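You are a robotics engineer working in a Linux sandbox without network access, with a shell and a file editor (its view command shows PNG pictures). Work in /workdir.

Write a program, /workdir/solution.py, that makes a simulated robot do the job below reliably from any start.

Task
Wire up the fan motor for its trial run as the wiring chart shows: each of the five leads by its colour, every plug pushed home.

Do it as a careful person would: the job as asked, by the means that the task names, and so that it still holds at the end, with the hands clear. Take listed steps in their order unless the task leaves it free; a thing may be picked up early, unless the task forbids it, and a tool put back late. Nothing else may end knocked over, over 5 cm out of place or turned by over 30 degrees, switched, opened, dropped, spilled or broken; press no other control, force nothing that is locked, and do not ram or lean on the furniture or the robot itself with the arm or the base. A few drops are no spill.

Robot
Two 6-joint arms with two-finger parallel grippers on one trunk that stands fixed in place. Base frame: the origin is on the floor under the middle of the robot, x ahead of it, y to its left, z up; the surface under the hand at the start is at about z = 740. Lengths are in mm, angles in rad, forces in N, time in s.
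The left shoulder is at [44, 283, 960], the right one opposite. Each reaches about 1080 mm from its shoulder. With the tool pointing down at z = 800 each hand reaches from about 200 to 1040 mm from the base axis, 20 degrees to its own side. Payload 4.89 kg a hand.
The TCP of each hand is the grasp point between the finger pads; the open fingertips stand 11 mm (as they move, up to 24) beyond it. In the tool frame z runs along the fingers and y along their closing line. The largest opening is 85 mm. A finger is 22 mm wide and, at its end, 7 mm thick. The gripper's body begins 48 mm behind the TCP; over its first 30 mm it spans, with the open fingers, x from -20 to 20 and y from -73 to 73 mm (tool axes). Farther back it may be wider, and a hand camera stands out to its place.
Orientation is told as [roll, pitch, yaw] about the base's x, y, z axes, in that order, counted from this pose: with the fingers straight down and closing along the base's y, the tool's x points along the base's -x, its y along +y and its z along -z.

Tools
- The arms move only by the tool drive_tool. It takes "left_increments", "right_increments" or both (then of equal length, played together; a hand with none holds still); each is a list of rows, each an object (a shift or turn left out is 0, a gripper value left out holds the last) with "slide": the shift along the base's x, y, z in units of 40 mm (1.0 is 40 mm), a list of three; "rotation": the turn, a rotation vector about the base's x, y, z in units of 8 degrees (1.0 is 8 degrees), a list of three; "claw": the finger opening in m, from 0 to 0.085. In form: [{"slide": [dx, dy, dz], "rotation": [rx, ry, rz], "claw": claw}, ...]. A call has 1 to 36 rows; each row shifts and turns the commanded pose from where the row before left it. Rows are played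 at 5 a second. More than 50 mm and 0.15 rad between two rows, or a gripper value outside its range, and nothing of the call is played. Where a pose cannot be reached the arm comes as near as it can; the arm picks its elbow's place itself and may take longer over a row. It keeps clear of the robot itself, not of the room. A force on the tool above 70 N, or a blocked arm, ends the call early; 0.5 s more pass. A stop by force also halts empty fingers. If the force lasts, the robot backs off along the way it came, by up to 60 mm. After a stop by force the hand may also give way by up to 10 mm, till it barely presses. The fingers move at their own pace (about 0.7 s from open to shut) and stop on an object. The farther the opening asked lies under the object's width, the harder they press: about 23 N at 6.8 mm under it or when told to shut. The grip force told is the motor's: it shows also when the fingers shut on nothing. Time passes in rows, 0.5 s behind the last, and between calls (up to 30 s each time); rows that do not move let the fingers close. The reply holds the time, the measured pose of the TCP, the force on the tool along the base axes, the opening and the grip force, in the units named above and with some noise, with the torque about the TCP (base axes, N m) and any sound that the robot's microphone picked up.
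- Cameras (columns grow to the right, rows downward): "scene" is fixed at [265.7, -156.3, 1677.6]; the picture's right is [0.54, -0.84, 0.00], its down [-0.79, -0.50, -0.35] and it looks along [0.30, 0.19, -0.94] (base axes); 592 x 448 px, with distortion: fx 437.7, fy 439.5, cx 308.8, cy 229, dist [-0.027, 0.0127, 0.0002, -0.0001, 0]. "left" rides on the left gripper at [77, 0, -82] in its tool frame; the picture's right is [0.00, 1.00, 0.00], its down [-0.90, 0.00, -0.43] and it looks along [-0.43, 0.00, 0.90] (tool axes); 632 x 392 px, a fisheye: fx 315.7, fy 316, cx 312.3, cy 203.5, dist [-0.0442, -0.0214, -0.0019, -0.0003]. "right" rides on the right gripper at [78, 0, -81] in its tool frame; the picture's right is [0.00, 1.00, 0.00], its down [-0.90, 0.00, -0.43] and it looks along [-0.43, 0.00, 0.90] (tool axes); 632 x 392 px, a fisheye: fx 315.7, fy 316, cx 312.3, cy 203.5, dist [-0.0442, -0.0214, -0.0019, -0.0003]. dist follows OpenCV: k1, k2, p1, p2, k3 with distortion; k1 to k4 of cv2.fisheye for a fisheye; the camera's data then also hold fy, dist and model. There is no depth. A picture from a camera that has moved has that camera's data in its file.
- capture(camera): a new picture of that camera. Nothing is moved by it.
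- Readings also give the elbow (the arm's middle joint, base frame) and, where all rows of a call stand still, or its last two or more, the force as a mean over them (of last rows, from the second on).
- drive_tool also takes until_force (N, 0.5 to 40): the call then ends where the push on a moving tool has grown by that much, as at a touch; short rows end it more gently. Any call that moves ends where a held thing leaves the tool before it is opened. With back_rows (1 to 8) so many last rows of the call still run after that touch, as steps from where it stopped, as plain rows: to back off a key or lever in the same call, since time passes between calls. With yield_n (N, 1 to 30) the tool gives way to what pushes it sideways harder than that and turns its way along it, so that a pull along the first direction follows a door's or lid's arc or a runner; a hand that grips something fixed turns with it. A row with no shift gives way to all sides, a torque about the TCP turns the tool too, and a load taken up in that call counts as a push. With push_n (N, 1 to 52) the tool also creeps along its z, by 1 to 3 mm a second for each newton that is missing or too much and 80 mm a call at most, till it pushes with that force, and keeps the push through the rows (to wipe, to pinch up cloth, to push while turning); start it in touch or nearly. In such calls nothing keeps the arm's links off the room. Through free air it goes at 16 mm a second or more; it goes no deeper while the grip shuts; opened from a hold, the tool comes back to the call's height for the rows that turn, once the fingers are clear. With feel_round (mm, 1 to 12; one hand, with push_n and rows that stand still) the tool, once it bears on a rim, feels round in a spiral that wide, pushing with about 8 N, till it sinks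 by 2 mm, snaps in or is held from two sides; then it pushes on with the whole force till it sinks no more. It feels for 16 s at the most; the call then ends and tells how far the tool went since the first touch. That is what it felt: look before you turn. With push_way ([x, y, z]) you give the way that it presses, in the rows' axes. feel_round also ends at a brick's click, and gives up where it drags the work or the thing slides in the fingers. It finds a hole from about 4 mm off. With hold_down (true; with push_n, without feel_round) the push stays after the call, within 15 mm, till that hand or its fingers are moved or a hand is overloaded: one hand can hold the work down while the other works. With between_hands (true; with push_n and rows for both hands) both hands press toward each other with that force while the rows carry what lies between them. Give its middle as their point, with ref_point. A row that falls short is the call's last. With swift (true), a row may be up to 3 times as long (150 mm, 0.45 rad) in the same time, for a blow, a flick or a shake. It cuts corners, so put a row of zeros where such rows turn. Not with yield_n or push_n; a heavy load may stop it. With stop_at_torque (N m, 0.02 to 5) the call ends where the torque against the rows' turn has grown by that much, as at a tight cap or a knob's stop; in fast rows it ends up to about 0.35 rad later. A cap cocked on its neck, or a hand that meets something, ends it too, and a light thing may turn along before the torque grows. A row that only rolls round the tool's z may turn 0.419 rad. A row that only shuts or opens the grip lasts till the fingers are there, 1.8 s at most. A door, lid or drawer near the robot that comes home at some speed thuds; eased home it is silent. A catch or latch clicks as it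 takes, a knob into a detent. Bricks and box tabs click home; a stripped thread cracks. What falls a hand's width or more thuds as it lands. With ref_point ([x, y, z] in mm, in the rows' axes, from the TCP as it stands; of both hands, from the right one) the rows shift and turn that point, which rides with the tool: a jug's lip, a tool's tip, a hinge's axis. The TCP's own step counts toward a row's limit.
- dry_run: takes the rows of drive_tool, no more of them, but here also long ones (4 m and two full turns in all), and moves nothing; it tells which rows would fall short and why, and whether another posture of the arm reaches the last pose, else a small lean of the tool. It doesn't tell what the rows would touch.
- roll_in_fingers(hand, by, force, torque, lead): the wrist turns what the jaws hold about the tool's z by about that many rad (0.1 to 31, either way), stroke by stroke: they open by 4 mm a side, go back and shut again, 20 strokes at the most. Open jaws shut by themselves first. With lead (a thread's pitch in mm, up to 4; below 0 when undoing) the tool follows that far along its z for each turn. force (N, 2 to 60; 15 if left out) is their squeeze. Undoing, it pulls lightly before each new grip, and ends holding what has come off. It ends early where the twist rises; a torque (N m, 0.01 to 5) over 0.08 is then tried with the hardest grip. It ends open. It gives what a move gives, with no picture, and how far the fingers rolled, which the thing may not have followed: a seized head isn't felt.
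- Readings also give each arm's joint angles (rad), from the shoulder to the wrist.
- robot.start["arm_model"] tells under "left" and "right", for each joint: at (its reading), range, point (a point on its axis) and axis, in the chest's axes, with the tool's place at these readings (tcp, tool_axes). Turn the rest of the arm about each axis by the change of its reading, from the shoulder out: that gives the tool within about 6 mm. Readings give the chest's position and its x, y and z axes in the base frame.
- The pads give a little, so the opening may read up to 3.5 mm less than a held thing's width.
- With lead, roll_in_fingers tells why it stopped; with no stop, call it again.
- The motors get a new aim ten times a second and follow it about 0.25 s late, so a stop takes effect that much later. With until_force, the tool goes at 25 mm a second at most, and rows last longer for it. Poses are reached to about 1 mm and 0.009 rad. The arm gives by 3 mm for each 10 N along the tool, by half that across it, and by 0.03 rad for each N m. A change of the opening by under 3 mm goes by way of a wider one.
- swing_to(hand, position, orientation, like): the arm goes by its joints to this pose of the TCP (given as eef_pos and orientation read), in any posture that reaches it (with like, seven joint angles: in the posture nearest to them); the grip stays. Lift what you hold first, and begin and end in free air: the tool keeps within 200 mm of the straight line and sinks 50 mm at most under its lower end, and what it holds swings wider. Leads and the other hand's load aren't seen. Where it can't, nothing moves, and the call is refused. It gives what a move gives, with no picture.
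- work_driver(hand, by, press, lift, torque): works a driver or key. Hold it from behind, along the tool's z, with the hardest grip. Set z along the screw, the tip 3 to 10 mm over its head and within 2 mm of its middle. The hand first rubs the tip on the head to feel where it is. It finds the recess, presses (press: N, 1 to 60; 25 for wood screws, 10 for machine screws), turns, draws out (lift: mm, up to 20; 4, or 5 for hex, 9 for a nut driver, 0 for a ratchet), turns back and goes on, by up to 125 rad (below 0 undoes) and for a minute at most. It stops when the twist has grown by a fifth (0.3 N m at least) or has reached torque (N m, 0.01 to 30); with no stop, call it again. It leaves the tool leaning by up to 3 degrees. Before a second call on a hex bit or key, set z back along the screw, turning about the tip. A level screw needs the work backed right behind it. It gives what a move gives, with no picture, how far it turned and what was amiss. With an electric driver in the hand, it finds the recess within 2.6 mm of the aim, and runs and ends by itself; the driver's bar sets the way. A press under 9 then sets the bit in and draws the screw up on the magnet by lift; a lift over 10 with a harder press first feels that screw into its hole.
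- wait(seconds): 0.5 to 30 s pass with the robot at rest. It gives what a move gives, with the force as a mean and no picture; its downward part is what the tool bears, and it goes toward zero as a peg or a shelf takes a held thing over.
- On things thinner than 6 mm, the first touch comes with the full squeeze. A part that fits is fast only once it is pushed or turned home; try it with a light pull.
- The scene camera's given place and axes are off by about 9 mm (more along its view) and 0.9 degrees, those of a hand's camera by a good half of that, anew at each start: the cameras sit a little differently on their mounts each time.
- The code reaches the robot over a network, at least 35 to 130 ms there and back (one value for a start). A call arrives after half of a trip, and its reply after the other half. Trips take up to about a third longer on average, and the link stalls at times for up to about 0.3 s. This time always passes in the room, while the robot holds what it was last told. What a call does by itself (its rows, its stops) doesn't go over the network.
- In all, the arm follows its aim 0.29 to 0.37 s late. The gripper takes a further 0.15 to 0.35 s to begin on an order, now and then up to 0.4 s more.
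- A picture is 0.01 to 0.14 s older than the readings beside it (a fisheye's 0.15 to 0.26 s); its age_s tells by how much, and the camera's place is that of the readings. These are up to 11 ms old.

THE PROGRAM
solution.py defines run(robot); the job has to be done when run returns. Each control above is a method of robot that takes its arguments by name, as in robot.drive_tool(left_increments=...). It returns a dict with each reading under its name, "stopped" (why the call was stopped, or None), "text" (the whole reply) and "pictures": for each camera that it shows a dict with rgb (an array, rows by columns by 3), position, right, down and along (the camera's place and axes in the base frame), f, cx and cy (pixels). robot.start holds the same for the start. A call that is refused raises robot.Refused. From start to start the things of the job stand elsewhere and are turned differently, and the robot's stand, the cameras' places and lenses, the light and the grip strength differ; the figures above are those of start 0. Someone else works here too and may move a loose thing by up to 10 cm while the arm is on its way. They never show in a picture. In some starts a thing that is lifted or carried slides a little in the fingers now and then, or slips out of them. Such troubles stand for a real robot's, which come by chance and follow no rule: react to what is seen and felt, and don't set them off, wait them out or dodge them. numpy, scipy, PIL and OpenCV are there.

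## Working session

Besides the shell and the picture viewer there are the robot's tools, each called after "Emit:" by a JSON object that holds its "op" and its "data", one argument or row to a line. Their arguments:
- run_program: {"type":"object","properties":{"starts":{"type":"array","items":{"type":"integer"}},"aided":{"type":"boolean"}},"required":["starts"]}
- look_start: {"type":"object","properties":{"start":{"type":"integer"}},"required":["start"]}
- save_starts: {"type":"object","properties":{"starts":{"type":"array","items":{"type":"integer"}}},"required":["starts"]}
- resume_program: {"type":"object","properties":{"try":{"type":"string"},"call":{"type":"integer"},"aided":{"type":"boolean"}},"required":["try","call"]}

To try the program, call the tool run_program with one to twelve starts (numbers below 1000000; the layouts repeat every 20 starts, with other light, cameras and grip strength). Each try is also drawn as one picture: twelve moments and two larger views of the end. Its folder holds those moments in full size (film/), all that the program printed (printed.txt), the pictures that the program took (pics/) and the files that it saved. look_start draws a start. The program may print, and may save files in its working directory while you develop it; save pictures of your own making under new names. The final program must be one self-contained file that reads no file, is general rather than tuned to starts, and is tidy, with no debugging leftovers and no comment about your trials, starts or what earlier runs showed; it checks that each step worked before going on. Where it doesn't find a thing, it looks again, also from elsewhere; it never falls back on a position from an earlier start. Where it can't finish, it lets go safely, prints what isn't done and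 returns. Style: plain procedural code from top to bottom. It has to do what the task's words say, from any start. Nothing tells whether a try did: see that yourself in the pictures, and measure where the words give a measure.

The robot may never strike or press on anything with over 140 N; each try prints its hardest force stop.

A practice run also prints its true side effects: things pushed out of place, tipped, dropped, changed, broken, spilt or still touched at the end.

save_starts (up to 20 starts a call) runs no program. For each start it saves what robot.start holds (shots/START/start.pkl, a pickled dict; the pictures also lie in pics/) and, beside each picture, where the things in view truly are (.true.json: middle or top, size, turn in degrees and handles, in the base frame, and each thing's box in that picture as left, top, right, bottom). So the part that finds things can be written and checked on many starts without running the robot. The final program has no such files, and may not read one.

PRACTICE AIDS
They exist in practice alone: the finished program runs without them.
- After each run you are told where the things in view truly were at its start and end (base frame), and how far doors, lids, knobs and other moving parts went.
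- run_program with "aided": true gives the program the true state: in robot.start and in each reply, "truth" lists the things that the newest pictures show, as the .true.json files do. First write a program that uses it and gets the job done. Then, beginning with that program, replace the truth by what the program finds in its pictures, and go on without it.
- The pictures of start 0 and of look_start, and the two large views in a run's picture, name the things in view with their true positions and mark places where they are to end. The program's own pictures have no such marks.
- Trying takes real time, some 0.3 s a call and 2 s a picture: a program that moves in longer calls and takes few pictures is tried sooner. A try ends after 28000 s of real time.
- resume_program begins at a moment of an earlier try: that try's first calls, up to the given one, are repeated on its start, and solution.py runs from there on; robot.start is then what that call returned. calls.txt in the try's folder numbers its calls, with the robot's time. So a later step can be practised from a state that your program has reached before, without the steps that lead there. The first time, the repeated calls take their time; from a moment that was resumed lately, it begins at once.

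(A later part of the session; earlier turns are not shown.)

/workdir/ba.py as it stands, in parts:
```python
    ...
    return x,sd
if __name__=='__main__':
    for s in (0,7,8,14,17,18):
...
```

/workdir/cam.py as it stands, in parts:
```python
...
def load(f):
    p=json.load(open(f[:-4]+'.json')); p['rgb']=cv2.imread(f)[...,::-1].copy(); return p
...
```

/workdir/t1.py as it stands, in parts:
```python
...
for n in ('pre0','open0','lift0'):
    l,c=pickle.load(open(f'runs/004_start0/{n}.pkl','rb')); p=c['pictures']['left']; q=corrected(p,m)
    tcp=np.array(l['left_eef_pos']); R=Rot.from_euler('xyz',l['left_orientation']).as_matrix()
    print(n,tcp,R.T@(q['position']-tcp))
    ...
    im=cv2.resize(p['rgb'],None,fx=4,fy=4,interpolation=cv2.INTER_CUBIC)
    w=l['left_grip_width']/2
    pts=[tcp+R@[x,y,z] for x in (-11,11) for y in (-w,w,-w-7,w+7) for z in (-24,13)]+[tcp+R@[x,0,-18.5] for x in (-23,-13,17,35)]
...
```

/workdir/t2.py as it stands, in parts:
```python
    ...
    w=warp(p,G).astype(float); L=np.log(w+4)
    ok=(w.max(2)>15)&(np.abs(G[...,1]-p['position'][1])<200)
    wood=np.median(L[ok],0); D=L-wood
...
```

```bash
cd /workdir; mkdir -p src; cat > src/a_head.py <<'EOF'
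"""Wire up the fan motor: plug the five leads into the sockets that the wiring chart gives them.

Each lead is taken by one plug and lifted clear of the others. Its far end is laid on the empty
part of the bench and the held plug is pushed home; then the far plug is fetched and pushed home.
Lengths are in mm, angles in rad, forces in N.
"""
import itertools
from types import SimpleNamespace

import cv2
import numpy as np
from scipy import ndimage
from scipy.optimize import least_squares
from scipy.spatial.transform import Rotation

# The sockets from left to right, and the chart's leads between them.
SOCKETS = ["regulator IN", "regulator OUT", "supply LIVE", "supply NEUT", "motor LIVE",
           "motor NEUT", "motor RUN", "motor START", "capacitor A", "capacitor B"]
WIRING = {"red": (0, 2), "yellow": (1, 4), "black": (3, 5), "blue": (6, 8), "white": (7, 9)}

# Sizes of the terminal boxes and the leads.
SOCKET_Y = 264.0 - np.cumsum([0, 52, 72, 52, 72, 52, 52, 52, 72, 52])
SOCKET_Z = 42.0
BENCH_Z = 740.0
PLUG_RADIUS, PLUG_BODY, PIN, CABLE = 6.5, 30.0, 18.0, 345.0

# The hands.
SIDE = {"left": 1, "right": -1}
FINGERTIP = 24.0
FINGER_THICKNESS = 7.0
REACH = 905.0
WRIST_TURN = 2.95
UP = np.array([0.0, 0.0, 1.0])


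class Mishap(Exception):
    """A step did not work; the hand lets go and the job goes on from a new look."""


def heading(angle):
    return np.array([np.cos(angle), np.sin(angle), 0.0])


def wrap(angle):
    return (angle + np.pi) % (2 * np.pi) - np.pi


def ramp(value, low, high):
    return np.clip((value - low) / (high - low), 0.0, 1.0)


def on_bench(job, x, y, z):
    """The base-frame point x behind the boxes' fronts, y left of their middle, z over the bench."""
    return job.origin + x * heading(job.yaw) + y * heading(job.yaw + np.pi / 2) + z * UP


def from_bench(job, point):
    """The reverse of on_bench."""
    axes = np.array([heading(job.yaw), heading(job.yaw + np.pi / 2), UP])
    return (point - job.origin) @ axes.T


def socket_place(job, socket):
    return on_bench(job, 0.0, SOCKET_Y[socket], SOCKET_Z)


EOF
cat > src/c_see.py <<'EOF'
# ---------------------------------------------------------------- pictures

def make_view(picture, mount):
    """A picture with its camera's place and axes, corrected for how it sits on its mount."""
    axes = np.array([picture["right"], picture["down"], picture["along"]], float)
    return SimpleNamespace(
        picture=picture, place=np.asarray(picture["position"]) + mount[:3] @ axes,
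        axes=Rotation.from_rotvec(mount[3:] / 100).as_matrix() @ axes)


def project(view, points):
    """The pixels at which base-frame points appear."""
    picture = view.picture
    x, y, z = np.moveaxis((points - view.place) @ view.axes.T, -1, 0)
    k = picture.get("dist", np.zeros(5))
    if picture.get("model") == "fisheye":
        radius = np.maximum(np.hypot(x, y), 1e-9)
        angle = np.minimum(np.arctan2(radius, z), 1.3)
        scale = angle * np.polyval([k[3], k[2], k[1], k[0], 1], angle ** 2) / radius
    else:
        z = np.maximum(z, 1e-3)
        scale = np.polyval([k[4], k[1], k[0], 1], np.minimum((x * x + y * y) / z ** 2, 4)) / z
    return np.stack([picture["f"] * x * scale + picture["cx"],
                     picture.get("fy", picture["f"]) * y * scale + picture["cy"]], -1)


def sample(view, image, points):
    """The image's values at base-frame points; 0 outside the picture."""
    pixels = project(view, points).astype(np.float32).reshape(len(points), -1, 2)
    values = cv2.remap(image, pixels[..., 0], pixels[..., 1], cv2.INTER_LINEAR)
    return values.reshape(points.shape[:-1] + image.shape[2:])


def grid(centre, first_axis, first, second_axis, second):
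    return centre + first[:, None, None] * first_axis + second[None, :, None] * second_axis


def free_pixels(view):
    """Where the picture shows the room: inside the lens circle and short of the fingertips."""
    rgb = view.picture["rgb"]
    lit = ndimage.binary_erosion(cv2.blur(rgb.max(2), (9, 9)) > 12, iterations=8, border_value=1)
    tips = view.tcp + view.tool @ [14.0, 0.0, FINGERTIP + 2 - max(0.0, view.opening - 45) / 4]
    lit[int(project(view, tips)[1]):] = False
    return lit


def classify(job, view):
    """Adds maps (0 to 1) of each lead's colour and of all that is not bench to the view.

    Colours are taken relative to the wood, which cancels the light and the camera's cast.
    """
    view.free = free_pixels(view).astype(np.float32)
    log_rgb = np.log(cv2.GaussianBlur(view.picture["rgb"].astype(np.float32), (0, 0), 0.6) + 4)
    bench = grid(on_bench(job, 0, 0, 0), heading(job.yaw), np.arange(-480.0, -10, 3),
                 heading(job.yaw + np.pi / 2), np.arange(-370.0, 370, 3))
    near = np.linalg.norm((bench - view.place)[..., :2], axis=-1) < view.place[2] - job.origin[2]
    wood = sample(view, log_rgb, bench)[near & (sample(view, view.free, bench) > 0.99)]
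    if len(wood) < 100:
        wood = log_rgb[view.free > 0]
    relative = log_rgb - np.median(wood, 0)
    light = relative.mean(2)
    red, blue = relative[..., 0] - relative[..., 1], relative[..., 2] - relative[..., 1]
    grey = ramp(blue - red, 0.10, 0.20) * ramp(blue - red, 0.75, 0.55) * ramp(red, 0.08, 0.0)
    view.colours = {
        "red": ramp(red, 0.30, 0.62),
        "yellow": ramp(-blue, 0.18, 0.45) * ramp(red, 0.42, 0.28),
        "blue": ramp(blue - red, 0.55, 0.95) * ramp(blue, 0.25, 0.45),
        "white": grey * ramp(light, 0.10, 0.35),
        "black": grey * ramp(light, -0.05, -0.45),
    }
    view.clutter = np.maximum(np.max(list(view.colours.values()), 0),
                              ramp(np.hypot(red, blue), 0.16, 0.30))


# ---------------------------------------------------------------- sockets

def brightness(view):
    return np.log(view.picture["rgb"].max(2).astype(np.float32) + 6)


def dark_discs(view):
    """Places at socket height, as x + iy, where an upright dark disc of a socket's size shows."""
    points = grid((BENCH_Z + SOCKET_Z) * UP, heading(0), np.arange(500.0, 1000, 1.5),
                  heading(np.pi / 2), np.arange(-480.0, 480, 1.5))
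    image = brightness(view)
    ring = [np.array([0, np.cos(a), np.sin(a)]) for a in np.arange(8) * np.pi / 4]
    inside = np.sort([sample(view, image, points + 5.3 * way) for way in ring], 0)[-2]
    around = np.sort([sample(view, image, points + 12.0 * way) for way in ring], 0)[1]
    contrast = cv2.GaussianBlur(around - inside, (0, 0), 1.0)
    peaks = (contrast == ndimage.maximum_filter(contrast, 15)) & (contrast > 0.15)
    best = points[peaks][np.argsort(-contrast[peaks])[:20]]
    return best[:, 0] + 1j * best[:, 1]


def match_socket_row(view):
    """Rough places of the ten sockets and the yaw of their row, or None."""
    discs = dark_discs(view)
    best, found = 6.5, None
    for one, other in itertools.permutations(discs, 2):
        for a, b in itertools.combinations(range(len(SOCKETS)), 2):
            turn = (one - other) / (1j * (SOCKET_Y[a] - SOCKET_Y[b]))
            if b - a < 3 or abs(abs(turn) - 1) > 0.15 or abs(np.angle(turn)) > 0.45:
                continue
            row = one + turn * 1j * (SOCKET_Y - SOCKET_Y[a])
            score = ramp(np.abs(row[:, None] - discs).min(1), 9, 3).sum()
            if score > best:
                places = np.stack([row.real, row.imag, np.full(len(row), BENCH_Z + SOCKET_Z)], 1)
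                best, found = score, (places, np.angle(turn))
    return found


def socket_pixels(view, places, yaw, reach):
    """The pixel of the middle of each empty socket that shows within reach of its place."""
    step, left, image = 0.25, heading(yaw + np.pi / 2), brightness(view)
    span = np.arange(-12, 12.1, step)
    disc = ramp(np.hypot(span[:, None], span), 7.1, 8.6).astype(np.float32)
    span = np.arange(-12 - reach, 12.1 + reach, step)
    found = {}
    for socket, place in enumerate(places):
        ray = place - view.place
        if ray @ heading(yaw) < 0.4 * np.linalg.norm(ray):
            continue
        patch = sample(view, image, grid(place, UP, span, left, span))
        match = cv2.matchTemplate(patch, disc, cv2.TM_CCOEFF_NORMED)
        i, j = np.unravel_index(match.argmax(), match.shape)
        if match[i, j] > 0.75 and 0 < min(i, j) and max(i, j) < len(match) - 1:
            up, over = [step * (index + (a - c) / (2 * (a - 2 * b + c))) - reach for index, (a, b, c)
                        in ((i, match[i - 1:i + 2, j]), (j, match[i, j - 1:j + 2]))]
            found[socket] = project(view, place + up * UP + over * left)
    return found


def adjust(job, sightings):
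    """Fits the socket row and both camera mounts to all sightings; gives the error in pixels."""
    def apply(values):
        job.origin, job.yaw = values[:3], values[3] / 100
        job.mount = {"left": values[4:10], "right": values[10:]}

    def errors(values):
        apply(values)
        terms = [values[4:] * np.tile([0.04, 0.04, 0.04, 0.25, 0.25, 0.25], 2)]
        for hand, picture, pixels in sightings:
            places = np.array([socket_place(job, socket) for socket in pixels])
            seen = project(make_view(picture, job.mount[hand]), places)
            terms.append((seen - list(pixels.values())).ravel())
        return np.concatenate(terms)

    guess = np.r_[job.origin, job.yaw * 100, job.mount["left"], job.mount["right"]]
    fit = least_squares(errors, guess, loss="soft_l1", f_scale=0.5)
    apply(fit.x)
    return np.median(np.abs(fit.fun[12:]))


# ---------------------------------------------------------------- plugs

def patch(along, across):
    """Sample points of a rectangle in a plug's own axes, as along + i across."""
    return (np.linspace(*along)[:, None] + 1j * np.linspace(*across)).ravel()


def mirrored(points):
    return np.r_[points, points.conj()]


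BODY = patch((-14, 14, 9), (-5, 5, 5))
FLANKS = mirrored(patch((-13, 13, 7), (8.5, 11, 2)))
ENDS = mirrored(np.r_[patch((-22, -17, 4), (5.5, 7.5, 2)), patch((17, 22, 4), (4.5, 6.5, 2))])
TAIL = patch((-30, -17, 6), (0, 0, 1))


def map_values(image, points):
    """The values of a map with one cell per mm at points given as row + i column."""
    return ndimage.map_coordinates(image, [points.real, points.imag], order=1)


def fit_plug(image, centre):
    """The best fit of a plug's outline near a cell of a colour map: score, middle, direction."""
    angle = 0.0
    for shift, swing, turns in ((9.0, np.pi, 25), (2.5, 0.2, 7), (0.9, 0.06, 7)):
        centres = centre + patch((-shift, shift, 7), (-shift, shift, 7))
        angles = angle + np.linspace(-swing, swing, turns)
        body, flanks, ends, tail = [
            map_values(image, centres[:, None, None] + np.exp(1j * angles)[:, None] * part).mean(2)
            for part in (BODY, FLANKS, ENDS, TAIL)]
        score = body - 0.6 * flanks - 0.6 * ends + 0.15 * (tail - 1)
        i, j = np.unravel_index(score.argmax(), score.shape)
        centre, angle = centres[i], angles[j]
    arcs = np.arange(18.0, 52, 2)[:, None] * np.exp(1j * np.linspace(-1, 1, 41) * 0.45)
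    arcs[:6] = np.abs(arcs[:6]) + 1j * np.linspace(-1.5, 1.5, 41)
    ahead, behind = [map_values(image, centre + way * np.exp(1j * angle) * arcs).max(1).mean()
                     for way in (1, -1)]
    return score[i, j], centre, angle + np.pi * (ahead > behind)


def room_beside(view, colour, place, yaw):
    """How far from a plug's axis the bench is free for a finger, to its left and to its right."""
    across = np.arange(0, 30.1, 0.5)
    others = np.max([image for name, image in view.colours.items() if name != colour], 0)
    room = []
    for way in (1, -1):
        points = grid(place, heading(yaw + way * np.pi / 2), across,
                      heading(yaw), np.arange(-15.0, 12))
        blocked = np.where(across[:, None] > 9.5, sample(view, view.clutter, points) > 0.6, False)
        hits = np.flatnonzero(blocked.sum(1) >= 3)
        room.append(across[hits[0]] if len(hits) else across[-1])
    return room


def find_plugs(job, view):
    """The plugs that lie loose on the bench in a classified view."""
    ahead, left = heading(job.yaw), heading(job.yaw + np.pi / 2)
    half = min(400.0, 1.1 * (view.place[2] - job.origin[2]))
    corner = from_bench(job, view.place)[:2] - half
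    span = np.arange(2 * half)
    points = grid(on_bench(job, *corner, PLUG_RADIUS), ahead, span, left, span)
    usable = sample(view, view.free, points) > 0.99
    usable &= (corner[0] + span < -2)[:, None] | (np.abs(corner[1] + span) > 310)
    inner = ndimage.binary_erosion(usable, iterations=12)
    disc = cv2.getStructuringElement(cv2.MORPH_ELLIPSE, (9, 9)).astype(np.float32)
    plugs = []
    for colour in WIRING:
        image = sample(view, view.colours[colour], points) * usable
        thick = cv2.filter2D(image, -1, disc / disc.sum()) > 0.72
        labels, _ = ndimage.label(thick)
        for label, box in enumerate(ndimage.find_objects(labels), 1):
            cells = np.argwhere(labels[box] == label) + [box[0].start, box[1].start]
            if not 12 < len(cells) < 1200:
                continue
            score, centre, angle = fit_plug(image, complex(*cells.mean(0)))
            place = on_bench(job, corner[0] + centre.real, corner[1] + centre.imag, PLUG_RADIUS)
            if score > 0.3 and map_values(inner, np.array([centre]))[0]:
                yaw = wrap(job.yaw + angle)
                plugs.append(SimpleNamespace(colour=colour, place=place, yaw=yaw, score=score,
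                                             room=room_beside(view, colour, place, yaw)))
    return plugs


EOF
cat > t3.py <<'EOF'
import sys,json,pickle,time
exec(open('src/a_head.py').read()+open('src/c_see.py').read())
np.set_printoptions(precision=1,suppress=True,linewidth=200)
def mk(l,p,h,m):
    v=make_view(p,m); v.tcp=np.array(l[h+'_eef_pos']); v.opening=l[h+'_grip_width']
    v.tool=Rotation.from_euler('xyz',l[h+'_orientation']).as_matrix()@np.diag([-1,1,-1.]); return v
def truth(i):
    th={}
    for c in ['scene','left','right']:
        for t in json.load(open(f'shots/{i}/pics/000_{c}.true.json'))['things']: th[(t['name'],tuple(t['centre']))]=t
    return list(th.values())
def check(job,v,T,tag,tol,stats):
    t0=time.time(); classify(job,v); P=find_plugs(job,v); dt=time.time()-t0
    used=set()
    for t in T:
        if 'plug' not in t['name']: continue
        a=np.radians(t['yaw']+90); c=np.array(t['centre'])+[0,0,.5]-4*heading(a)
        m=[k for k,p in enumerate(P) if p.colour==t['name'].split()[0] and np.linalg.norm(p.place-c)<tol]
        vis=all(sample(v,v.free,(c+s*heading(a))[None])[0]>.99 for s in (-25,25)) and np.abs(c-v.place)[:2].max()<1.0*(v.place[2]-740)
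        if m:
            p=P[m[0]]; used|=set(m); e=p.place-c
            stats.append((list(WIRING).index(p.colour),p.score,e@heading(a),e@heading(a+np.pi/2),np.degrees(wrap(p.yaw-a)),min(p.room),len(m)))
            if abs(wrap(p.yaw-a))>.2: print(tag,'YAW',t['name'],t['centre'],np.degrees(wrap(p.yaw-a)),p.score)
        elif vis: print(tag,'MISS',t['name'],t['centre'],'cam',v.place)
    for k,p in enumerate(P):
        if k not in used: print(tag,'FALSE',p.colour,p.place,round(p.score,2))
    return dt
def report(stats):
    s=np.array(stats)
    for k,c in enumerate(WIRING):
        q=s[s[:,0]==k]; print(c,len(q),'score',np.round(np.percentile(q[:,1],[0,10,50])*100),'along %.1f+-%.1f across %.1f+-%.1f yaw %.1f+-%.1f'%(q[:,2].mean(),q[:,2].std(),q[:,3].mean(),q[:,3].std(),np.median(q[:,4]),np.percentile(np.abs(q[:,4]),90)),'room',np.percentile(q[:,5],[0,10,50]),'dups',(q[:,6]>1).sum())
if __name__=='__main__':
    stats=[]
    for i in range(20):
        s=pickle.load(open(f'shots/{i}/start.pkl','rb')); T=truth(i)
        for h in SIDE:
            job=SimpleNamespace(origin=np.array([{1:770,11:770,15:770,17:770,18:770,14:820}.get(i,720),0,740.]),yaw=0.)
            dt=check(job,mk(s,s['pictures'][h],h,np.zeros(6)),T,f'{i}{h}',22,stats)
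    report(stats); print(dt); stats=[]
    for i in (0,7,8,14,17,18):
        job=SimpleNamespace(mount={h:np.zeros(6) for h in SIDE},origin=None); sight=[]; D={}; t0=time.time()
        for h in SIDE:
            for k in range(5):
                l,c=pickle.load(open(f'runs/003_start{i}/{h}{k}.pkl','rb')); D[h,k]=(l,c['pictures'][h])
                v=mk(*D[h,k],h,job.mount[h])
                if k==0:
                    places,yaw=match_socket_row(v)
                    if job.origin is None: job.origin,job.yaw=places.mean(0)-SOCKET_Z*UP,yaw
                else: places=[socket_place(job,j) for j in range(10)]
                px=socket_pixels(v,places,job.yaw,8)
                if px: sight.append((h,v.picture,px)); e=adjust(job,sight)
        print(i,job.origin,round(job.yaw,4),job.mount,round(e,2),round(time.time()-t0,1))
        for (h,k),(l,p) in D.items():
            if k>=3: check(job,mk(l,p,h,job.mount[h]),truth(i),f'{i}{h}{k}',8,stats)
    report(stats)
EOF
python3 t3.py
```

```text
0left MISS yellow plug [623.0, -82.0, 746.0] cam [ 433.   233.3 1193.8]
0left MISS yellow plug [609.0, -136.0, 746.0] cam [ 433.   233.3 1193.8]
0left MISS blue plug [585.0, -189.0, 746.0] cam [ 433.   233.3 1193.8]
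0left MISS white plug [675.0, -6.0, 746.0] cam [ 433.   233.3 1193.8]
0left FALSE red [570.7  69.2 746.5] 0.43
0left FALSE white [587.  -20.4 746.5] 0.49
0right FALSE red [ 597.2 -470.8  746.5] 0.32
0right FALSE yellow [ 440.6 -102.7  746.5] 0.4
0right FALSE yellow [532.5 -66.4 746.5] 0.46
0right FALSE yellow [ 559.7 -560.1  746.5] 0.35
0right FALSE black [ 553.6 -454.2  746.5] 0.44
0right FALSE black [ 531.5 -477.6  746.5] 0.53
0right FALSE black [ 697.1 -594.2  746.5] 0.5
0right FALSE white [ 675.1 -473.9  746.5] 0.46
0right FALSE white [ 707.9 -607.3  746.5] 0.39
1left YAW yellow plug [701.0, -41.0, 746.0] -17.145915590261644 0.40904775
1left FALSE yellow [596.8 -51.2 746.5] 0.63
1left FALSE white [568.1   5.8 746.5] 0.42
1left FALSE white [626.4  31.5 746.5] 0.46
1left FALSE white [639.7  36.  746.5] 0.48
1right FALSE red [ 588.6 -391.7  746.5] 0.33
1right FALSE yellow [ 548.2 -121.3  746.5] 0.46
1right FALSE yellow [587.5 -50.6 746.5] 0.53
1right FALSE yellow [ 617.8 -492.8  746.5] 0.41
1right FALSE yellow [ 657.9 -104.1  746.5] 0.52
1right FALSE black [ 563.6 -370.   746.5] 0.55
1right FALSE black [ 558.5 -486.1  746.5] 0.31
1right FALSE black [ 592.4 -351.6  746.5] 0.54
1right FALSE black [ 598.8 -420.1  746.5] 0.57
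2left MISS yellow plug [638.0, -61.0, 746.0] cam [ 530.1  210.4 1097.5]
2left MISS yellow plug [652.0, -116.0, 746.0] cam [ 530.1  210.4 1097.5]
2left MISS white plug [640.0, -23.0, 746.0] cam [ 530.1  210.4 1097.5]
2left FALSE white [593.8 -16.8 746.5] 0.5
2left FALSE white [581.3 452.2 746.5] 0.32
2left FALSE white [603.9  42.1 746.5] 0.45
2right MISS red plug [668.0, 157.0, 746.0] cam [ 432.4 -234.3 1194.4]
2right FALSE red [ 531.3 -453.5  746.5] 0.34
2right FALSE red [ 572.9 -433.4  746.5] 0.31
2right FALSE yellow [ 564.7 -149.7  746.5] 0.49
2right FALSE black [ 553.7 -449.4  746.5] 0.43
2right FALSE black [ 546.3 -400.4  746.5] 0.44
2right FALSE black [ 713.9 -587.6  746.5] 0.49
3left MISS yellow plug [631.0, -64.0, 746.0] cam [ 470.3  274.5 1190.3]
3left MISS yellow plug [635.0, -120.0, 746.0] cam [ 470.3  274.5 1190.3]
3left YAW black plug [633.0, 234.0, 746.0] 173.99999999999997 0.50846344
3left MISS white plug [636.0, 52.0, 746.0] cam [ 470.3  274.5 1190.3]
3left MISS white plug [648.0, -3.0, 746.0] cam [ 470.3  274.5 1190.3]
3left FALSE red [476.6 168.2 746.5] 0.42
3left FALSE red [561.3 173.6 746.5] 0.45
3left FALSE white [579.5  39.1 746.5] 0.51
3left FALSE white [599.8 -19.8 746.5] 0.54
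3right MISS white plug [636.0, 52.0, 746.0] cam [ 567.2 -354.4 1199. ]
3right FALSE yellow [478.9 -83.8 746.5] 0.36
3right FALSE yellow [ 481.8 -142.9  746.5] 0.42
3right FALSE yellow [ 530.1 -147.8  746.5] 0.44
3right FALSE yellow [ 540.1 -145.5  746.5] 0.45
3right FALSE yellow [ 572.7 -135.3  746.5] 0.45
3right FALSE black [ 494.1 -669.   746.5] 0.42
3right FALSE black [ 538.  -438.6  746.5] 0.45
3right FALSE black [ 562.8 -459.7  746.5] 0.45
3right FALSE black [ 611.7 -711.1  746.5] 0.39
3right FALSE black [ 699.4 -583.7  746.5] 0.4
3right FALSE black [ 734.6 -573.2  746.5] 0.54
3right FALSE white [ 489.3 -742.4  746.5] 0.34
3right FALSE white [ 491.2 -726.5  746.5] 0.47
3right FALSE white [ 711.8 -594.8  746.5] 0.4
4left MISS yellow plug [621.0, -165.0, 746.0] cam [ 564.   250.4 1160. ]
4left FALSE white [539.2  20.2 746.5] 0.44
4left FALSE white [556.3 -38.6 746.5] 0.44
4right MISS red plug [606.0, 82.0, 746.0] cam [ 586.8 -322.5 1150.5]
4right FALSE black [ 490.8 -685.3  746.5] 0.45
4right FALSE black [ 543.4 -441.7  746.5] 0.41
4right FALSE white [ 643.6 -499.8  746.5] 0.61
4right FALSE white [ 837.7 -549.   746.5] 0.49
5left MISS blue plug [569.0, -249.0, 746.0] cam [ 454.9  175.6 1197.4]
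5left FALSE yellow [ 468.1 -152.2  746.5] 0.47
5left FALSE yellow [ 467.8 -108.7  746.5] 0.51
5left FALSE yellow [ 506.  -170.3  746.5] 0.45
5left FALSE yellow [ 562.6 -141.5  746.5] 0.49
5left FALSE blue [ 546.3 -173.5  746.5] 0.4
5right FALSE yellow [ 485.8 -177.7  746.5] 0.43
5right FALSE yellow [ 473.4 -120.4  746.5] 0.42
5right FALSE yellow [ 572.6 -543.4  746.5] 0.4
5right FALSE yellow [ 570.1 -150.   746.5] 0.42
5right FALSE black [ 521.5 -411.9  746.5] 0.52
5right FALSE black [ 552.2 -461.   746.5] 0.57
5right FALSE black [ 684.9 -450.2  746.5] 0.51
5right FALSE black [ 691.3 -576.8  746.5] 0.78
6left FALSE red [477.9  25.3 746.5] 0.5
6left FALSE red [546.5  65.6 746.5] 0.45
6left FALSE white [485.8 -18.4 746.5] 0.44
6left FALSE white [520.1 -22.5 746.5] 0.46
6left FALSE white [538.4 -22.7 746.5] 0.5
6left FALSE white [563.5 -21.4 746.5] 0.49
6left FALSE white [575.6 564.  746.5] 0.35
6right FALSE yellow [ 486.  -135.6  746.5] 0.37
6right FALSE yellow [ 576.9 -148.2  746.5] 0.45
6right FALSE yellow [581.4 -81.  746.5] 0.48
6right FALSE black [ 494.4 -677.5  746.5] 0.43
6right FALSE black [ 554.7 -444.   746.5] 0.47
6right FALSE black [ 609.  -713.8  746.5] 0.39
6right FALSE black [ 685.9 -740.9  746.5] 0.36
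6right FALSE black [ 685.3 -740.7  746.5] 0.37
6right FALSE black [ 713.3 -586.6  746.5] 0.37
6right FALSE white [ 487.5 -728.3  746.5] 0.51
6right FALSE white [479.   32.  746.5] 0.4
7left MISS yellow plug [602.0, -98.0, 746.0] cam [ 523.2  304.2 1142.7]
7left FALSE red [505.   39.7 746.5] 0.42
7left FALSE white [509.  -70.2 746.5] 0.49
7left FALSE white [517.6   5.  746.5] 0.45
7left FALSE white [551.1 -69.3 746.5] 0.5
7left FALSE white [570.3   4.3 746.5] 0.48
7left FALSE white [581.    2.2 746.5] 0.48
7left FALSE white [590.4 -60.3 746.5] 0.47
7left FALSE white [600.8 -58.3 746.5] 0.47
7right FALSE red [ 521.6 -438.7  746.5] 0.33
7right FALSE red [ 525.4 -435.2  746.5] 0.33
7right FALSE yellow [ 559.7 -547.7  746.5] 0.41
7right FALSE black [ 485.2 -669.9  746.5] 0.45
7right FALSE black [ 541.4 -442.8  746.5] 0.46
7right FALSE black [ 689.1 -581.5  746.5] 0.69
7right FALSE blue [ 482.7 -181.8  746.5] 0.37
7right FALSE white [475.5 -13.4 746.5] 0.4
7right FALSE white [482.5 -52.7 746.5] 0.39
7right FALSE white [ 631.1 -519.6  746.5] 0.38
7right FALSE white [ 662.  -470.3  746.5] 0.54
8left FALSE red [493.6  91.2 746.5] 0.52
8left FALSE red [522.  111.7 746.5] 0.45
8left FALSE white [510.8  52.5 746.5] 0.49
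8left FALSE white [569.   48.5 746.5] 0.49
8left FALSE white [594.9 511.  746.5] 0.71
8left FALSE white [596.1 617.8 746.5] 0.73
8left FALSE white [594.1  45.9 746.5] 0.45
8right FALSE yellow [484.8 -73.  746.5] 0.45
8right FALSE yellow [591.8 -40.3 746.5] 0.49
8right FALSE yellow [ 571.3 -501.6  746.5] 0.37
8right FALSE black [ 504.  -370.7  746.5] 0.43
8right FALSE black [ 535.4 -354.4  746.5] 0.42
8right FALSE black [ 537.1 -408.5  746.5] 0.46
8right FALSE black [ 588.8 -367.3  746.5] 0.32
8right FALSE black [ 707.2 -404.4  746.5] 0.59
8right FALSE white [ 688.8 -419.2  746.5] 0.44
9left MISS yellow plug [596.0, -94.0, 746.0] cam [ 547.5  194.4 1113.6]
9left MISS yellow plug [618.0, -146.0, 746.0] cam [ 547.5  194.4 1113.6]
9left FALSE white [533.5 -23.1 746.5] 0.47
9left FALSE white [542.6 550.1 746.5] 0.35
9left FALSE white [560.9 -23.8 746.5] 0.47
9left FALSE white [584.2 450.5 746.5] 0.51
9left FALSE white [606.8 553.9 746.5] 0.66
9right MISS yellow plug [618.0, -146.0, 746.0] cam [ 513.6 -210.  1125.9]
9right FALSE red [ 528.3 -438.5  746.5] 0.46
9right FALSE red [ 528.4 -438.3  746.5] 0.46
9right FALSE yellow [ 536.9 -110.1  746.5] 0.47
9right FALSE black [ 510.5 -412.4  746.5] 0.4
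9right FALSE black [ 540.3 -392.6  746.5] 0.58
9right FALSE black [ 541.5 -451.2  746.5] 0.45
9right FALSE black [ 669.2 -572.9  746.5] 0.33
9right FALSE black [ 704.  -579.3  746.5] 0.38
9right FALSE black [ 709.  -447.3  746.5] 0.42
9right FALSE black [ 748.  -539.2  746.5] 0.46
9right FALSE blue [ 564.1 -373.   746.5] 0.47
9right FALSE white [460.2  42.1 746.5] 0.38
9right FALSE white [525.1  57.9 746.5] 0.42
9right FALSE white [545.1  51.5 746.5] 0.48
9right FALSE white [ 689.9 -460.8  746.5] 0.37
10left FALSE red [467.1  79.5 746.5] 0.42
10left FALSE red [496.2  68.5 746.5] 0.44
10left FALSE white [510.9 -35.8 746.5] 0.44
10left FALSE white [576.3 564.7 746.5] 0.33
10right MISS red plug [619.0, 69.0, 746.0] cam [ 561.4 -245.4 1176.1]
10right MISS yellow plug [650.0, -73.0, 746.0] cam [ 561.4 -245.4 1176.1]
10right FALSE yellow [ 550.2 -134.8  746.5] 0.47
10right FALSE yellow [ 553.1 -134.4  746.5] 0.47
10right FALSE yellow [ 571.2 -557.1  746.5] 0.34
10right FALSE yellow [ 592.6 -128.9  746.5] 0.46
10right FALSE black [ 548.  -450.5  746.5] 0.42
10right FALSE black [ 565.9 -469.5  746.5] 0.46
10right FALSE black [ 724.2 -586.4  746.5] 0.42
10right FALSE black [ 810.3 -570.1  746.5] 0.31
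11left MISS yellow plug [702.0, -7.0, 746.0] cam [ 476.4  260.  1185.3]
11left MISS yellow plug [704.0, -63.0, 746.0] cam [ 476.4  260.  1185.3]
11left FALSE red [482.6 192.9 746.5] 0.36
11left FALSE red [549.5 185.8 746.5] 0.47
11left FALSE white [593.1  47.1 746.5] 0.47
11left FALSE white [599.4  49.  746.5] 0.47
11right FALSE yellow [532.9 -48.9 746.5] 0.42
11right FALSE yellow [573.7  -6.7 746.5] 0.42
11right FALSE yellow [ 618.3 -520.9  746.5] 0.37
11right FALSE black [ 549.6 -411.8  746.5] 0.44
11right FALSE black [ 565.4 -381.7  746.5] 0.48
11right FALSE black [ 593.7 -364.3  746.5] 0.51
11right FALSE black [ 626.  -364.6  746.5] 0.47
11right FALSE black [ 666.2 -502.7  746.5] 0.32
12left MISS white plug [594.0, -31.0, 746.0] cam [ 611.   235.2 1108.2]
12left MISS white plug [615.0, -83.0, 746.0] cam [ 611.   235.2 1108.2]
12left FALSE red [558.7  99.7 746.5] 0.45
12left FALSE red [589.1 147.6 746.5] 0.5
12left FALSE white [545.  -49.1 746.5] 0.54
12left FALSE white [627.5 509.6 746.5] 0.37
12right MISS red plug [634.0, 126.0, 747.0] cam [ 486.8 -270.1 1180.6]
12right MISS yellow plug [672.0, -147.0, 746.0] cam [ 486.8 -270.1 1180.6]
12right MISS yellow plug [673.0, -203.0, 746.0] cam [ 486.8 -270.1 1180.6]
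12right FALSE yellow [ 560.5 -618.7  746.5] 0.31
12right FALSE black [ 541.7 -513.7  746.5] 0.42
12right FALSE black [ 556.5 -460.   746.5] 0.4
12right FALSE black [ 703.4 -516.7  746.5] 0.54
12right FALSE blue [ 733.4 -338.6  746.5] 0.44
12right FALSE white [ 687.  -530.2  746.5] 0.45
13left MISS yellow plug [590.0, -54.0, 746.0] cam [ 421.8  258.  1180.8]
13left MISS yellow plug [585.0, -110.0, 746.0] cam [ 421.8  258.  1180.8]
13left FALSE red [504.8  47.2 746.5] 0.51
13left FALSE white [466.   46.4 746.5] 0.41
13left FALSE white [487.3 -17.6 746.5] 0.41
13left FALSE white [544.9 -20.3 746.5] 0.5
13right MISS yellow plug [590.0, -54.0, 746.0] cam [ 499.7 -193.3 1105.8]
13right MISS yellow plug [585.0, -110.0, 746.0] cam [ 499.7 -193.3 1105.8]
13right FALSE yellow [513.7 -37.9 746.5] 0.54
13right FALSE yellow [ 530.5 -102.   746.5] 0.46
13right FALSE black [ 499.  -540.1  746.5] 0.32
13right FALSE black [ 502.4 -420.6  746.5] 0.48
13right FALSE black [ 505.  -418.5  746.5] 0.49
13right FALSE black [ 528.9 -404.8  746.5] 0.46
13right FALSE black [ 558.8 -459.4  746.5] 0.46
13right FALSE black [ 692.3 -452.1  746.5] 0.56
13right FALSE white [ 565.6 -564.4  746.5] 0.53
13right FALSE white [ 633.4 -532.6  746.5] 0.52
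13right FALSE white [ 673.1 -472.5  746.5] 0.49
14left MISS yellow plug [703.0, -69.0, 746.0] cam [ 459.6  316.9 1148.1]
14left FALSE yellow [554.    4.9 746.5] 0.5
14left FALSE yellow [642.3  -4.5 746.5] 0.48
14left FALSE yellow [639.4 -68.5 746.5] 0.42
14right FALSE red [ 642.7 -427.1  746.5] 0.33
14right FALSE red [ 678.2 -388.7  746.5] 0.33
14right FALSE red [707.5 117.9 746.5] 0.76
14right FALSE yellow [ 673.8 -508.6  746.5] 0.4
14right FALSE black [ 612.6 -402.5  746.5] 0.49
14right FALSE black [ 629.9 -373.4  746.5] 0.54
14right FALSE black [ 657.5 -359.1  746.5] 0.47
14right FALSE black [ 683.8 -409.7  746.5] 0.6
14right FALSE black [ 682.7 -356.7  746.5] 0.33
15left MISS yellow plug [713.0, -167.0, 746.0] cam [ 468.7  126.1 1172.5]
15left MISS yellow plug [691.0, -219.0, 746.0] cam [ 468.7  126.1 1172.5]
15left MISS blue plug [718.0, -271.0, 746.0] cam [ 468.7  126.1 1172.5]
15right MISS yellow plug [713.0, -167.0, 746.0] cam [ 532.6 -341.3 1097.3]
15right MISS yellow plug [691.0, -219.0, 746.0] cam [ 532.6 -341.3 1097.3]
15right FALSE red [ 582.4 -543.1  746.5] 0.42
15right FALSE yellow [ 615.4 -652.   746.5] 0.57
15right FALSE black [ 598.2 -552.6  746.5] 0.42
15right FALSE black [ 591.3 -501.8  746.5] 0.45
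15right FALSE black [ 733.5 -555.2  746.5] 0.5
15right FALSE black [ 758.3 -686.5  746.5] 0.45
16left MISS yellow plug [639.0, -97.0, 746.0] cam [ 428.8  241.7 1133.7]
16left MISS yellow plug [611.0, -145.0, 746.0] cam [ 428.8  241.7 1133.7]
16left MISS white plug [623.0, -6.0, 746.0] cam [ 428.8  241.7 1133.7]
16left FALSE red [505.3 133.9 746.5] 0.37
16left FALSE red [592.6  87.3 746.5] 0.44
16left FALSE white [481.9  -5.  746.5] 0.47
16left FALSE white [557.8  -6.6 746.5] 0.48
16right FALSE red [ 583.8 -445.8  746.5] 0.32
16right FALSE yellow [482.6 -49.4 746.5] 0.39
16right FALSE yellow [ 527.  -111.5  746.5] 0.46
16right FALSE yellow [544.  -31.3 746.5] 0.46
16right FALSE yellow [ 547.7 -117.3  746.5] 0.47
16right FALSE yellow [ 574.4 -551.5  746.5] 0.39
16right FALSE black [ 499.9 -671.4  746.5] 0.45
16right FALSE black [ 543.9 -448.6  746.5] 0.48
16right FALSE black [ 689.5 -584.3  746.5] 0.65
16right FALSE black [ 741.  -571.   746.5] 0.44
16right FALSE white [462.   37.5 746.5] 0.37
16right FALSE white [491.5  62.1 746.5] 0.47
16right FALSE white [529.   65.  746.5] 0.46
16right FALSE white [ 640.1 -537.3  746.5] 0.4
16right FALSE white [ 690.6 -466.6  746.5] 0.42
16right FALSE white [ 719.6 -598.2  746.5] 0.37
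17left MISS yellow plug [673.0, -161.0, 746.0] cam [ 451.7  189.1 1126.6]
17left FALSE white [553.4 -51.3 746.5] 0.39
17left FALSE white [571.1 -48.1 746.5] 0.43
17right FALSE red [ 591.7 -469.7  746.5] 0.3
17right FALSE yellow [ 526.2 -235.5  746.5] 0.42
17right FALSE yellow [ 551.1 -163.8  746.5] 0.42
17right FALSE black [ 541.9 -718.5  746.5] 0.4
17right FALSE black [ 616.4 -481.9  746.5] 0.47
17right FALSE black [ 670.  -754.6  746.5] 0.33
17right FALSE black [ 682.5 -785.1  746.5] 0.39
17right FALSE black [ 756.7 -802.2  746.5] 0.56
17right FALSE black [ 820.  -330.6  746.5] 0.6
17right FALSE white [ 547.1 -775.8  746.5] 0.51
17right FALSE white [ 546.4 -804.6  746.5] 0.46
18left MISS yellow plug [658.0, -68.0, 746.0] cam [ 569.9  300.9 1148.2]
18left MISS white plug [688.0, 37.0, 746.0] cam [ 569.9  300.9 1148.2]
18left FALSE red [546.  103.3 746.5] 0.47
18left FALSE yellow [510.1  -9.3 746.5] 0.46
18left FALSE yellow [555.6 -82.  746.5] 0.41
18left FALSE white [640.3  46.8 746.5] 0.5
18left FALSE white [656.9 103.1 746.5] 0.45
18right MISS black plug [647.0, 269.0, 746.0] cam [ 461.4 -157.7 1199.3]
18right MISS blue plug [680.0, -188.0, 746.0] cam [ 461.4 -157.7 1199.3]
18right FALSE red [ 582.1 -397.7  746.5] 0.36
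18right FALSE yellow [484.1 -53.4 746.5] 0.4
18right FALSE yellow [501.6 -19.  746.5] 0.39
18right FALSE yellow [522.4 -91.  746.5] 0.46
18right FALSE yellow [544.1 -10.8 746.5] 0.44
18right FALSE yellow [545.3 -90.4 746.5] 0.46
18right FALSE yellow [566.1 -12.6 746.5] 0.44
18right FALSE yellow [ 612.6 -509.6  746.5] 0.44
18right FALSE black [ 547.9 -395.   746.5] 0.38
18right FALSE black [ 561.5 -374.4  746.5] 0.46
18right FALSE black [ 591.  -357.7  746.5] 0.5
18right FALSE black [ 593.  -428.2  746.5] 0.53
18right FALSE black [ 739.3 -413.4  746.5] 0.47
19left MISS yellow plug [673.0, -51.0, 746.0] cam [ 508.5  182.8 1095.7]
19left MISS yellow plug [672.0, -107.0, 746.0] cam [ 508.5  182.8 1095.7]
19left FALSE yellow [636.8 -48.1 746.5] 0.55
19left FALSE white [605.7  -5.6 746.5] 0.44
19right FALSE yellow [ 554.  -124.6  746.5] 0.38
19right FALSE yellow [ 600.7 -112.7  746.5] 0.48
19right FALSE black [ 503.8 -665.6  746.5] 0.44
19right FALSE black [ 627.  -700.2  746.5] 0.41
19right FALSE black [ 624.7 -731.9  746.5] 0.44
19right FALSE black [ 693.9 -578.3  746.5] 0.42
19right FALSE black [ 704.8 -579.2  746.5] 0.41
19right FALSE white [ 499.6 -716.5  746.5] 0.52
19right FALSE white [ 647.5 -492.9  746.5] 0.61
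19right FALSE white [ 853.5 -594.2  746.5] 0.4
19right FALSE white [ 853.5 -594.3  746.5] 0.4
red 60 score [51. 67. 82.] along -3.0+-6.1 across -1.2+-4.4 yaw -0.4+-3.2 room [10. 10. 10.] dups 0
yellow 35 score [41. 47. 66.] along -3.5+-6.2 across -2.0+-5.6 yaw -1.1+-8.5 room [10. 10. 10.] dups 0
black 38 score [44. 55. 80.] along -0.2+-6.4 across -0.8+-3.0 yaw -0.1+-2.3 room [18.5 30.  30. ] dups 2
blue 40 score [67. 89. 95.] along -2.2+-4.6 across -0.4+-5.3 yaw -0.0+-1.3 room [10. 10. 30.] dups 0
white 68 score [46. 78. 90.] along -1.1+-5.7 across -1.0+-6.2 yaw 1.0+-3.2 room [10.  28.2 30. ] dups 1
1.1177043914794922
0 [720.1   6.4 740. ] 0.0012 {'left': array([ 0.4,  3.1,  6.4, -1. ,  0.3, -0.3]), 'right': array([ 5.4,  6.8,  0.7,  1.2, -0.5, -0.5])} 0.08 3.2
0left3 FALSE yellow [592.2 -72.  746.5] 0.48
0left4 FALSE red [476.9  58.6 746.5] 0.38
0left4 FALSE red [600.6  78.8 746.5] 0.56
0left4 FALSE red [599.9 136.1 746.5] 0.5
0right4 MISS blue plug [585.0, -189.0, 746.0] cam [ 561.  -123.4 1032.8]
0right4 FALSE red [600.6  78.3 746.5] 0.53
0right4 FALSE red [601.5 135.1 746.5] 0.38
0right4 FALSE yellow [520.2 -44.3 746.5] 0.47
0right4 FALSE yellow [ 536.7 -123.5  746.5] 0.46
0right4 FALSE yellow [545.6 -53.9 746.5] 0.45
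0right4 FALSE yellow [595.2 -74.9 746.5] 0.64
0right4 FALSE yellow [ 594.7 -132.2  746.5] 0.86
0right4 FALSE black [ 536.  -418.8  746.5] 0.64
0right4 FALSE blue [ 438.3 -261.1  746.5] 0.39
7 [719.9   6.7 739.9] 0.0 {'left': array([ 7.4, -2.1, -1.3,  0.9, -0.6,  0.2]), 'right': array([-3.2,  5.4, -0.2,  0.8,  0.2,  0.6])} 0.11 2.9
7left4 MISS yellow plug [602.0, -98.0, 746.0] cam [ 554.3  138.2 1032.5]
7left4 MISS yellow plug [604.0, -154.0, 746.0] cam [ 554.3  138.2 1032.5]
7left4 FALSE yellow [ 581.8 -155.2  746.4] 0.44
7right3 MISS yellow plug [604.0, -154.0, 746.0] cam [586.9 -92.8 912.4]
7right3 MISS blue plug [639.0, -257.0, 746.0] cam [586.9 -92.8 912.4]
7right3 FALSE yellow [ 580.3 -154.2  746.4] 0.52
7right3 FALSE blue [ 623.8 -246.5  746.4] 0.55
7right3 FALSE blue [ 617.7 -183.1  746.4] 0.43
7right4 FALSE red [597.4  73.  746.4] 0.65
7right4 FALSE yellow [522.3 -92.1 746.4] 0.49
7right4 FALSE black [ 531.6 -419.3  746.4] 0.61
7right4 FALSE black [ 587.1 -429.8  746.4] 0.57
8 [720.5  56.1 739.9] 0.0002 {'left': array([-2.3, -6.5,  5.4, -0.1, -0.7,  0.9]), 'right': array([-1.5,  4.3,  6.8,  0.1,  0.6, -0.1])} 0.1 3.4
8left3 MISS red plug [594.0, 163.0, 747.0] cam [579.2  87.1 903.4]
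8left3 MISS yellow plug [662.0, -67.0, 746.0] cam [579.2  87.1 903.4]
8left3 FALSE yellow [616.2 -49.2 746.4] 0.49
8left4 FALSE black [620.8 308.6 746.4] 0.45
8left4 FALSE blue [ 519.4 -161.9  746.4] 0.56
8left4 FALSE white [614.9 103.4 746.4] 0.44
8right3 MISS yellow plug [647.0, -120.0, 746.0] cam [590.  -92.7 907.2]
8right4 FALSE red [ 499.9 -410.3  746.4] 0.35
8right4 FALSE red [ 523.8 -411.4  746.4] 0.31
8right4 FALSE red [ 579.6 -419.8  746.4] 0.32
8right4 FALSE red [ 594.  -402.1  746.4] 0.31
8right4 FALSE yellow [490.5 -65.7 746.4] 0.4
8right4 FALSE yellow [594.6 -43.4 746.4] 0.46
8right4 FALSE yellow [596.5 -44.4 746.4] 0.46
8right4 FALSE black [ 539.9 -363.1  746.4] 0.56
8right4 FALSE black [ 539.  -426.5  746.4] 0.6
8right4 FALSE white [ 547.  -378.9  746.4] 0.34
14 [819.9  55.5 739.4] 0.0006 {'left': array([-2.1,  1.3,  3.7,  0.1, -0.7, -0.7]), 'right': array([  1.5,  -4. , -11.4,   0.3,  -1.5,  -0.7])} 0.08 3.9
14left3 FALSE red [615.9 210.3 745.9] 0.5
14left3 FALSE yellow [607.  -65.7 745.9] 0.56
14left3 FALSE yellow [675.7 -10.3 745.9] 0.65
14left4 FALSE red [605.6 216.4 745.9] 0.43
14left4 FALSE blue [ 611.  -153.   745.9] 0.41
14right3 FALSE yellow [550.5  -1.9 745.9] 0.42
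14right3 FALSE yellow [655.2  -5.7 745.9] 0.5
14right3 FALSE yellow [676.1 -66.7 745.9] 0.66
14right3 FALSE blue [ 524.9 -227.3  745.9] 0.48
14right3 FALSE white [681.1  41.  745.9] 0.55
14right3 FALSE white [685.6  96.3 745.9] 0.53
14right4 FALSE red [ 609.  -436.3  745.9] 0.31
14right4 FALSE black [ 600.4 -412.   745.9] 0.41
14right4 FALSE black [ 617.4 -380.3  745.9] 0.63
17 [770.7 -43.6 739.3] 0.0006 {'left': array([ 1.6, -6.6,  5.2,  0.4,  0.1,  0. ]), 'right': array([-1.6, -2.3, -6.3,  0.1,  0.7, -0.2])} 0.11 4.0
17left3 FALSE red [681.   49.7 745.8] 0.84
17left3 FALSE red [680.3 106.4 745.8] 0.67
17left3 FALSE black [543.5 221.7 745.8] 0.43
17left3 FALSE white [690.7 -61.5 745.8] 0.79
17left4 FALSE yellow [ 570.5 -152.8  745.8] 0.58
17right3 FALSE red [679.7  48.3 745.8] 0.75
17right3 FALSE yellow [ 614.9 -224.   745.8] 0.55
17right3 FALSE blue [ 558.3 -253.8  745.8] 0.45
17right3 FALSE blue [ 581.7 -256.6  745.8] 0.44
17right3 FALSE white [ 674.  -115.8  745.8] 0.55
17right3 FALSE white [675.2 -58.9 745.8] 0.55
17right4 FALSE yellow [ 605.  -162.4  745.8] 0.46
17right4 FALSE black [525.2 163.5 745.8] 0.45
18 [770.4  56.1 740. ] -0.0011 {'left': array([ 2. ,  0.7, -4.6,  0.1,  0. , -0.6]), 'right': array([ 2.1,  1. ,  1.1,  0.7, -0.6,  0.9])} 0.1 3.8
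18left3 MISS yellow plug [656.0, -12.0, 746.0] cam [585.3  91.2 917.5]
18left3 MISS yellow plug [658.0, -68.0, 746.0] cam [585.3  91.2 917.5]
18left3 FALSE yellow [629.2 -13.7 746.5] 0.44
18left3 FALSE white [677.5  97.9 746.5] 0.57
18left4 FALSE red [599.5 135.5 746.5] 0.56
18left4 FALSE blue [ 551.5 -133.1  746.5] 0.42
18right3 FALSE blue [ 602.3 -223.2  746.5] 0.47
18right3 FALSE white [676.8  42.2 746.5] 0.86
18right4 FALSE red [ 580.9 -410.1  746.5] 0.36
18right4 FALSE red [ 580.9 -410.   746.5] 0.36
18right4 FALSE yellow [489.9 -36.4 746.5] 0.4
18right4 FALSE black [ 589.3 -364.2  746.5] 0.56
18right4 FALSE black [ 595.4 -426.4  746.5] 0.43
red 17 score [65. 74. 84.] along -1.0+-2.4 across -0.5+-0.8 yaw -1.2+-2.9 room [10. 10. 30.] dups 0
yellow 9 score [79. 80. 90.] along -0.6+-1.6 across 0.2+-0.7 yaw 0.1+-3.9 room [10. 10. 30.] dups 0
black 11 score [66. 73. 78.] along -1.5+-1.8 across 0.7+-0.6 yaw 0.2+-1.2 room [19. 21. 30.] dups 0
blue 13 score [58. 65. 84.] along -0.6+-1.1 across 0.8+-1.3 yaw -0.6+-5.3 room [10. 10. 10.] dups 0
white 12 score [80. 89. 96.] along 0.1+-2.2 across 1.5+-0.9 yaw 0.2+-2.6 room [10.  10.1 30. ] dups 0
```

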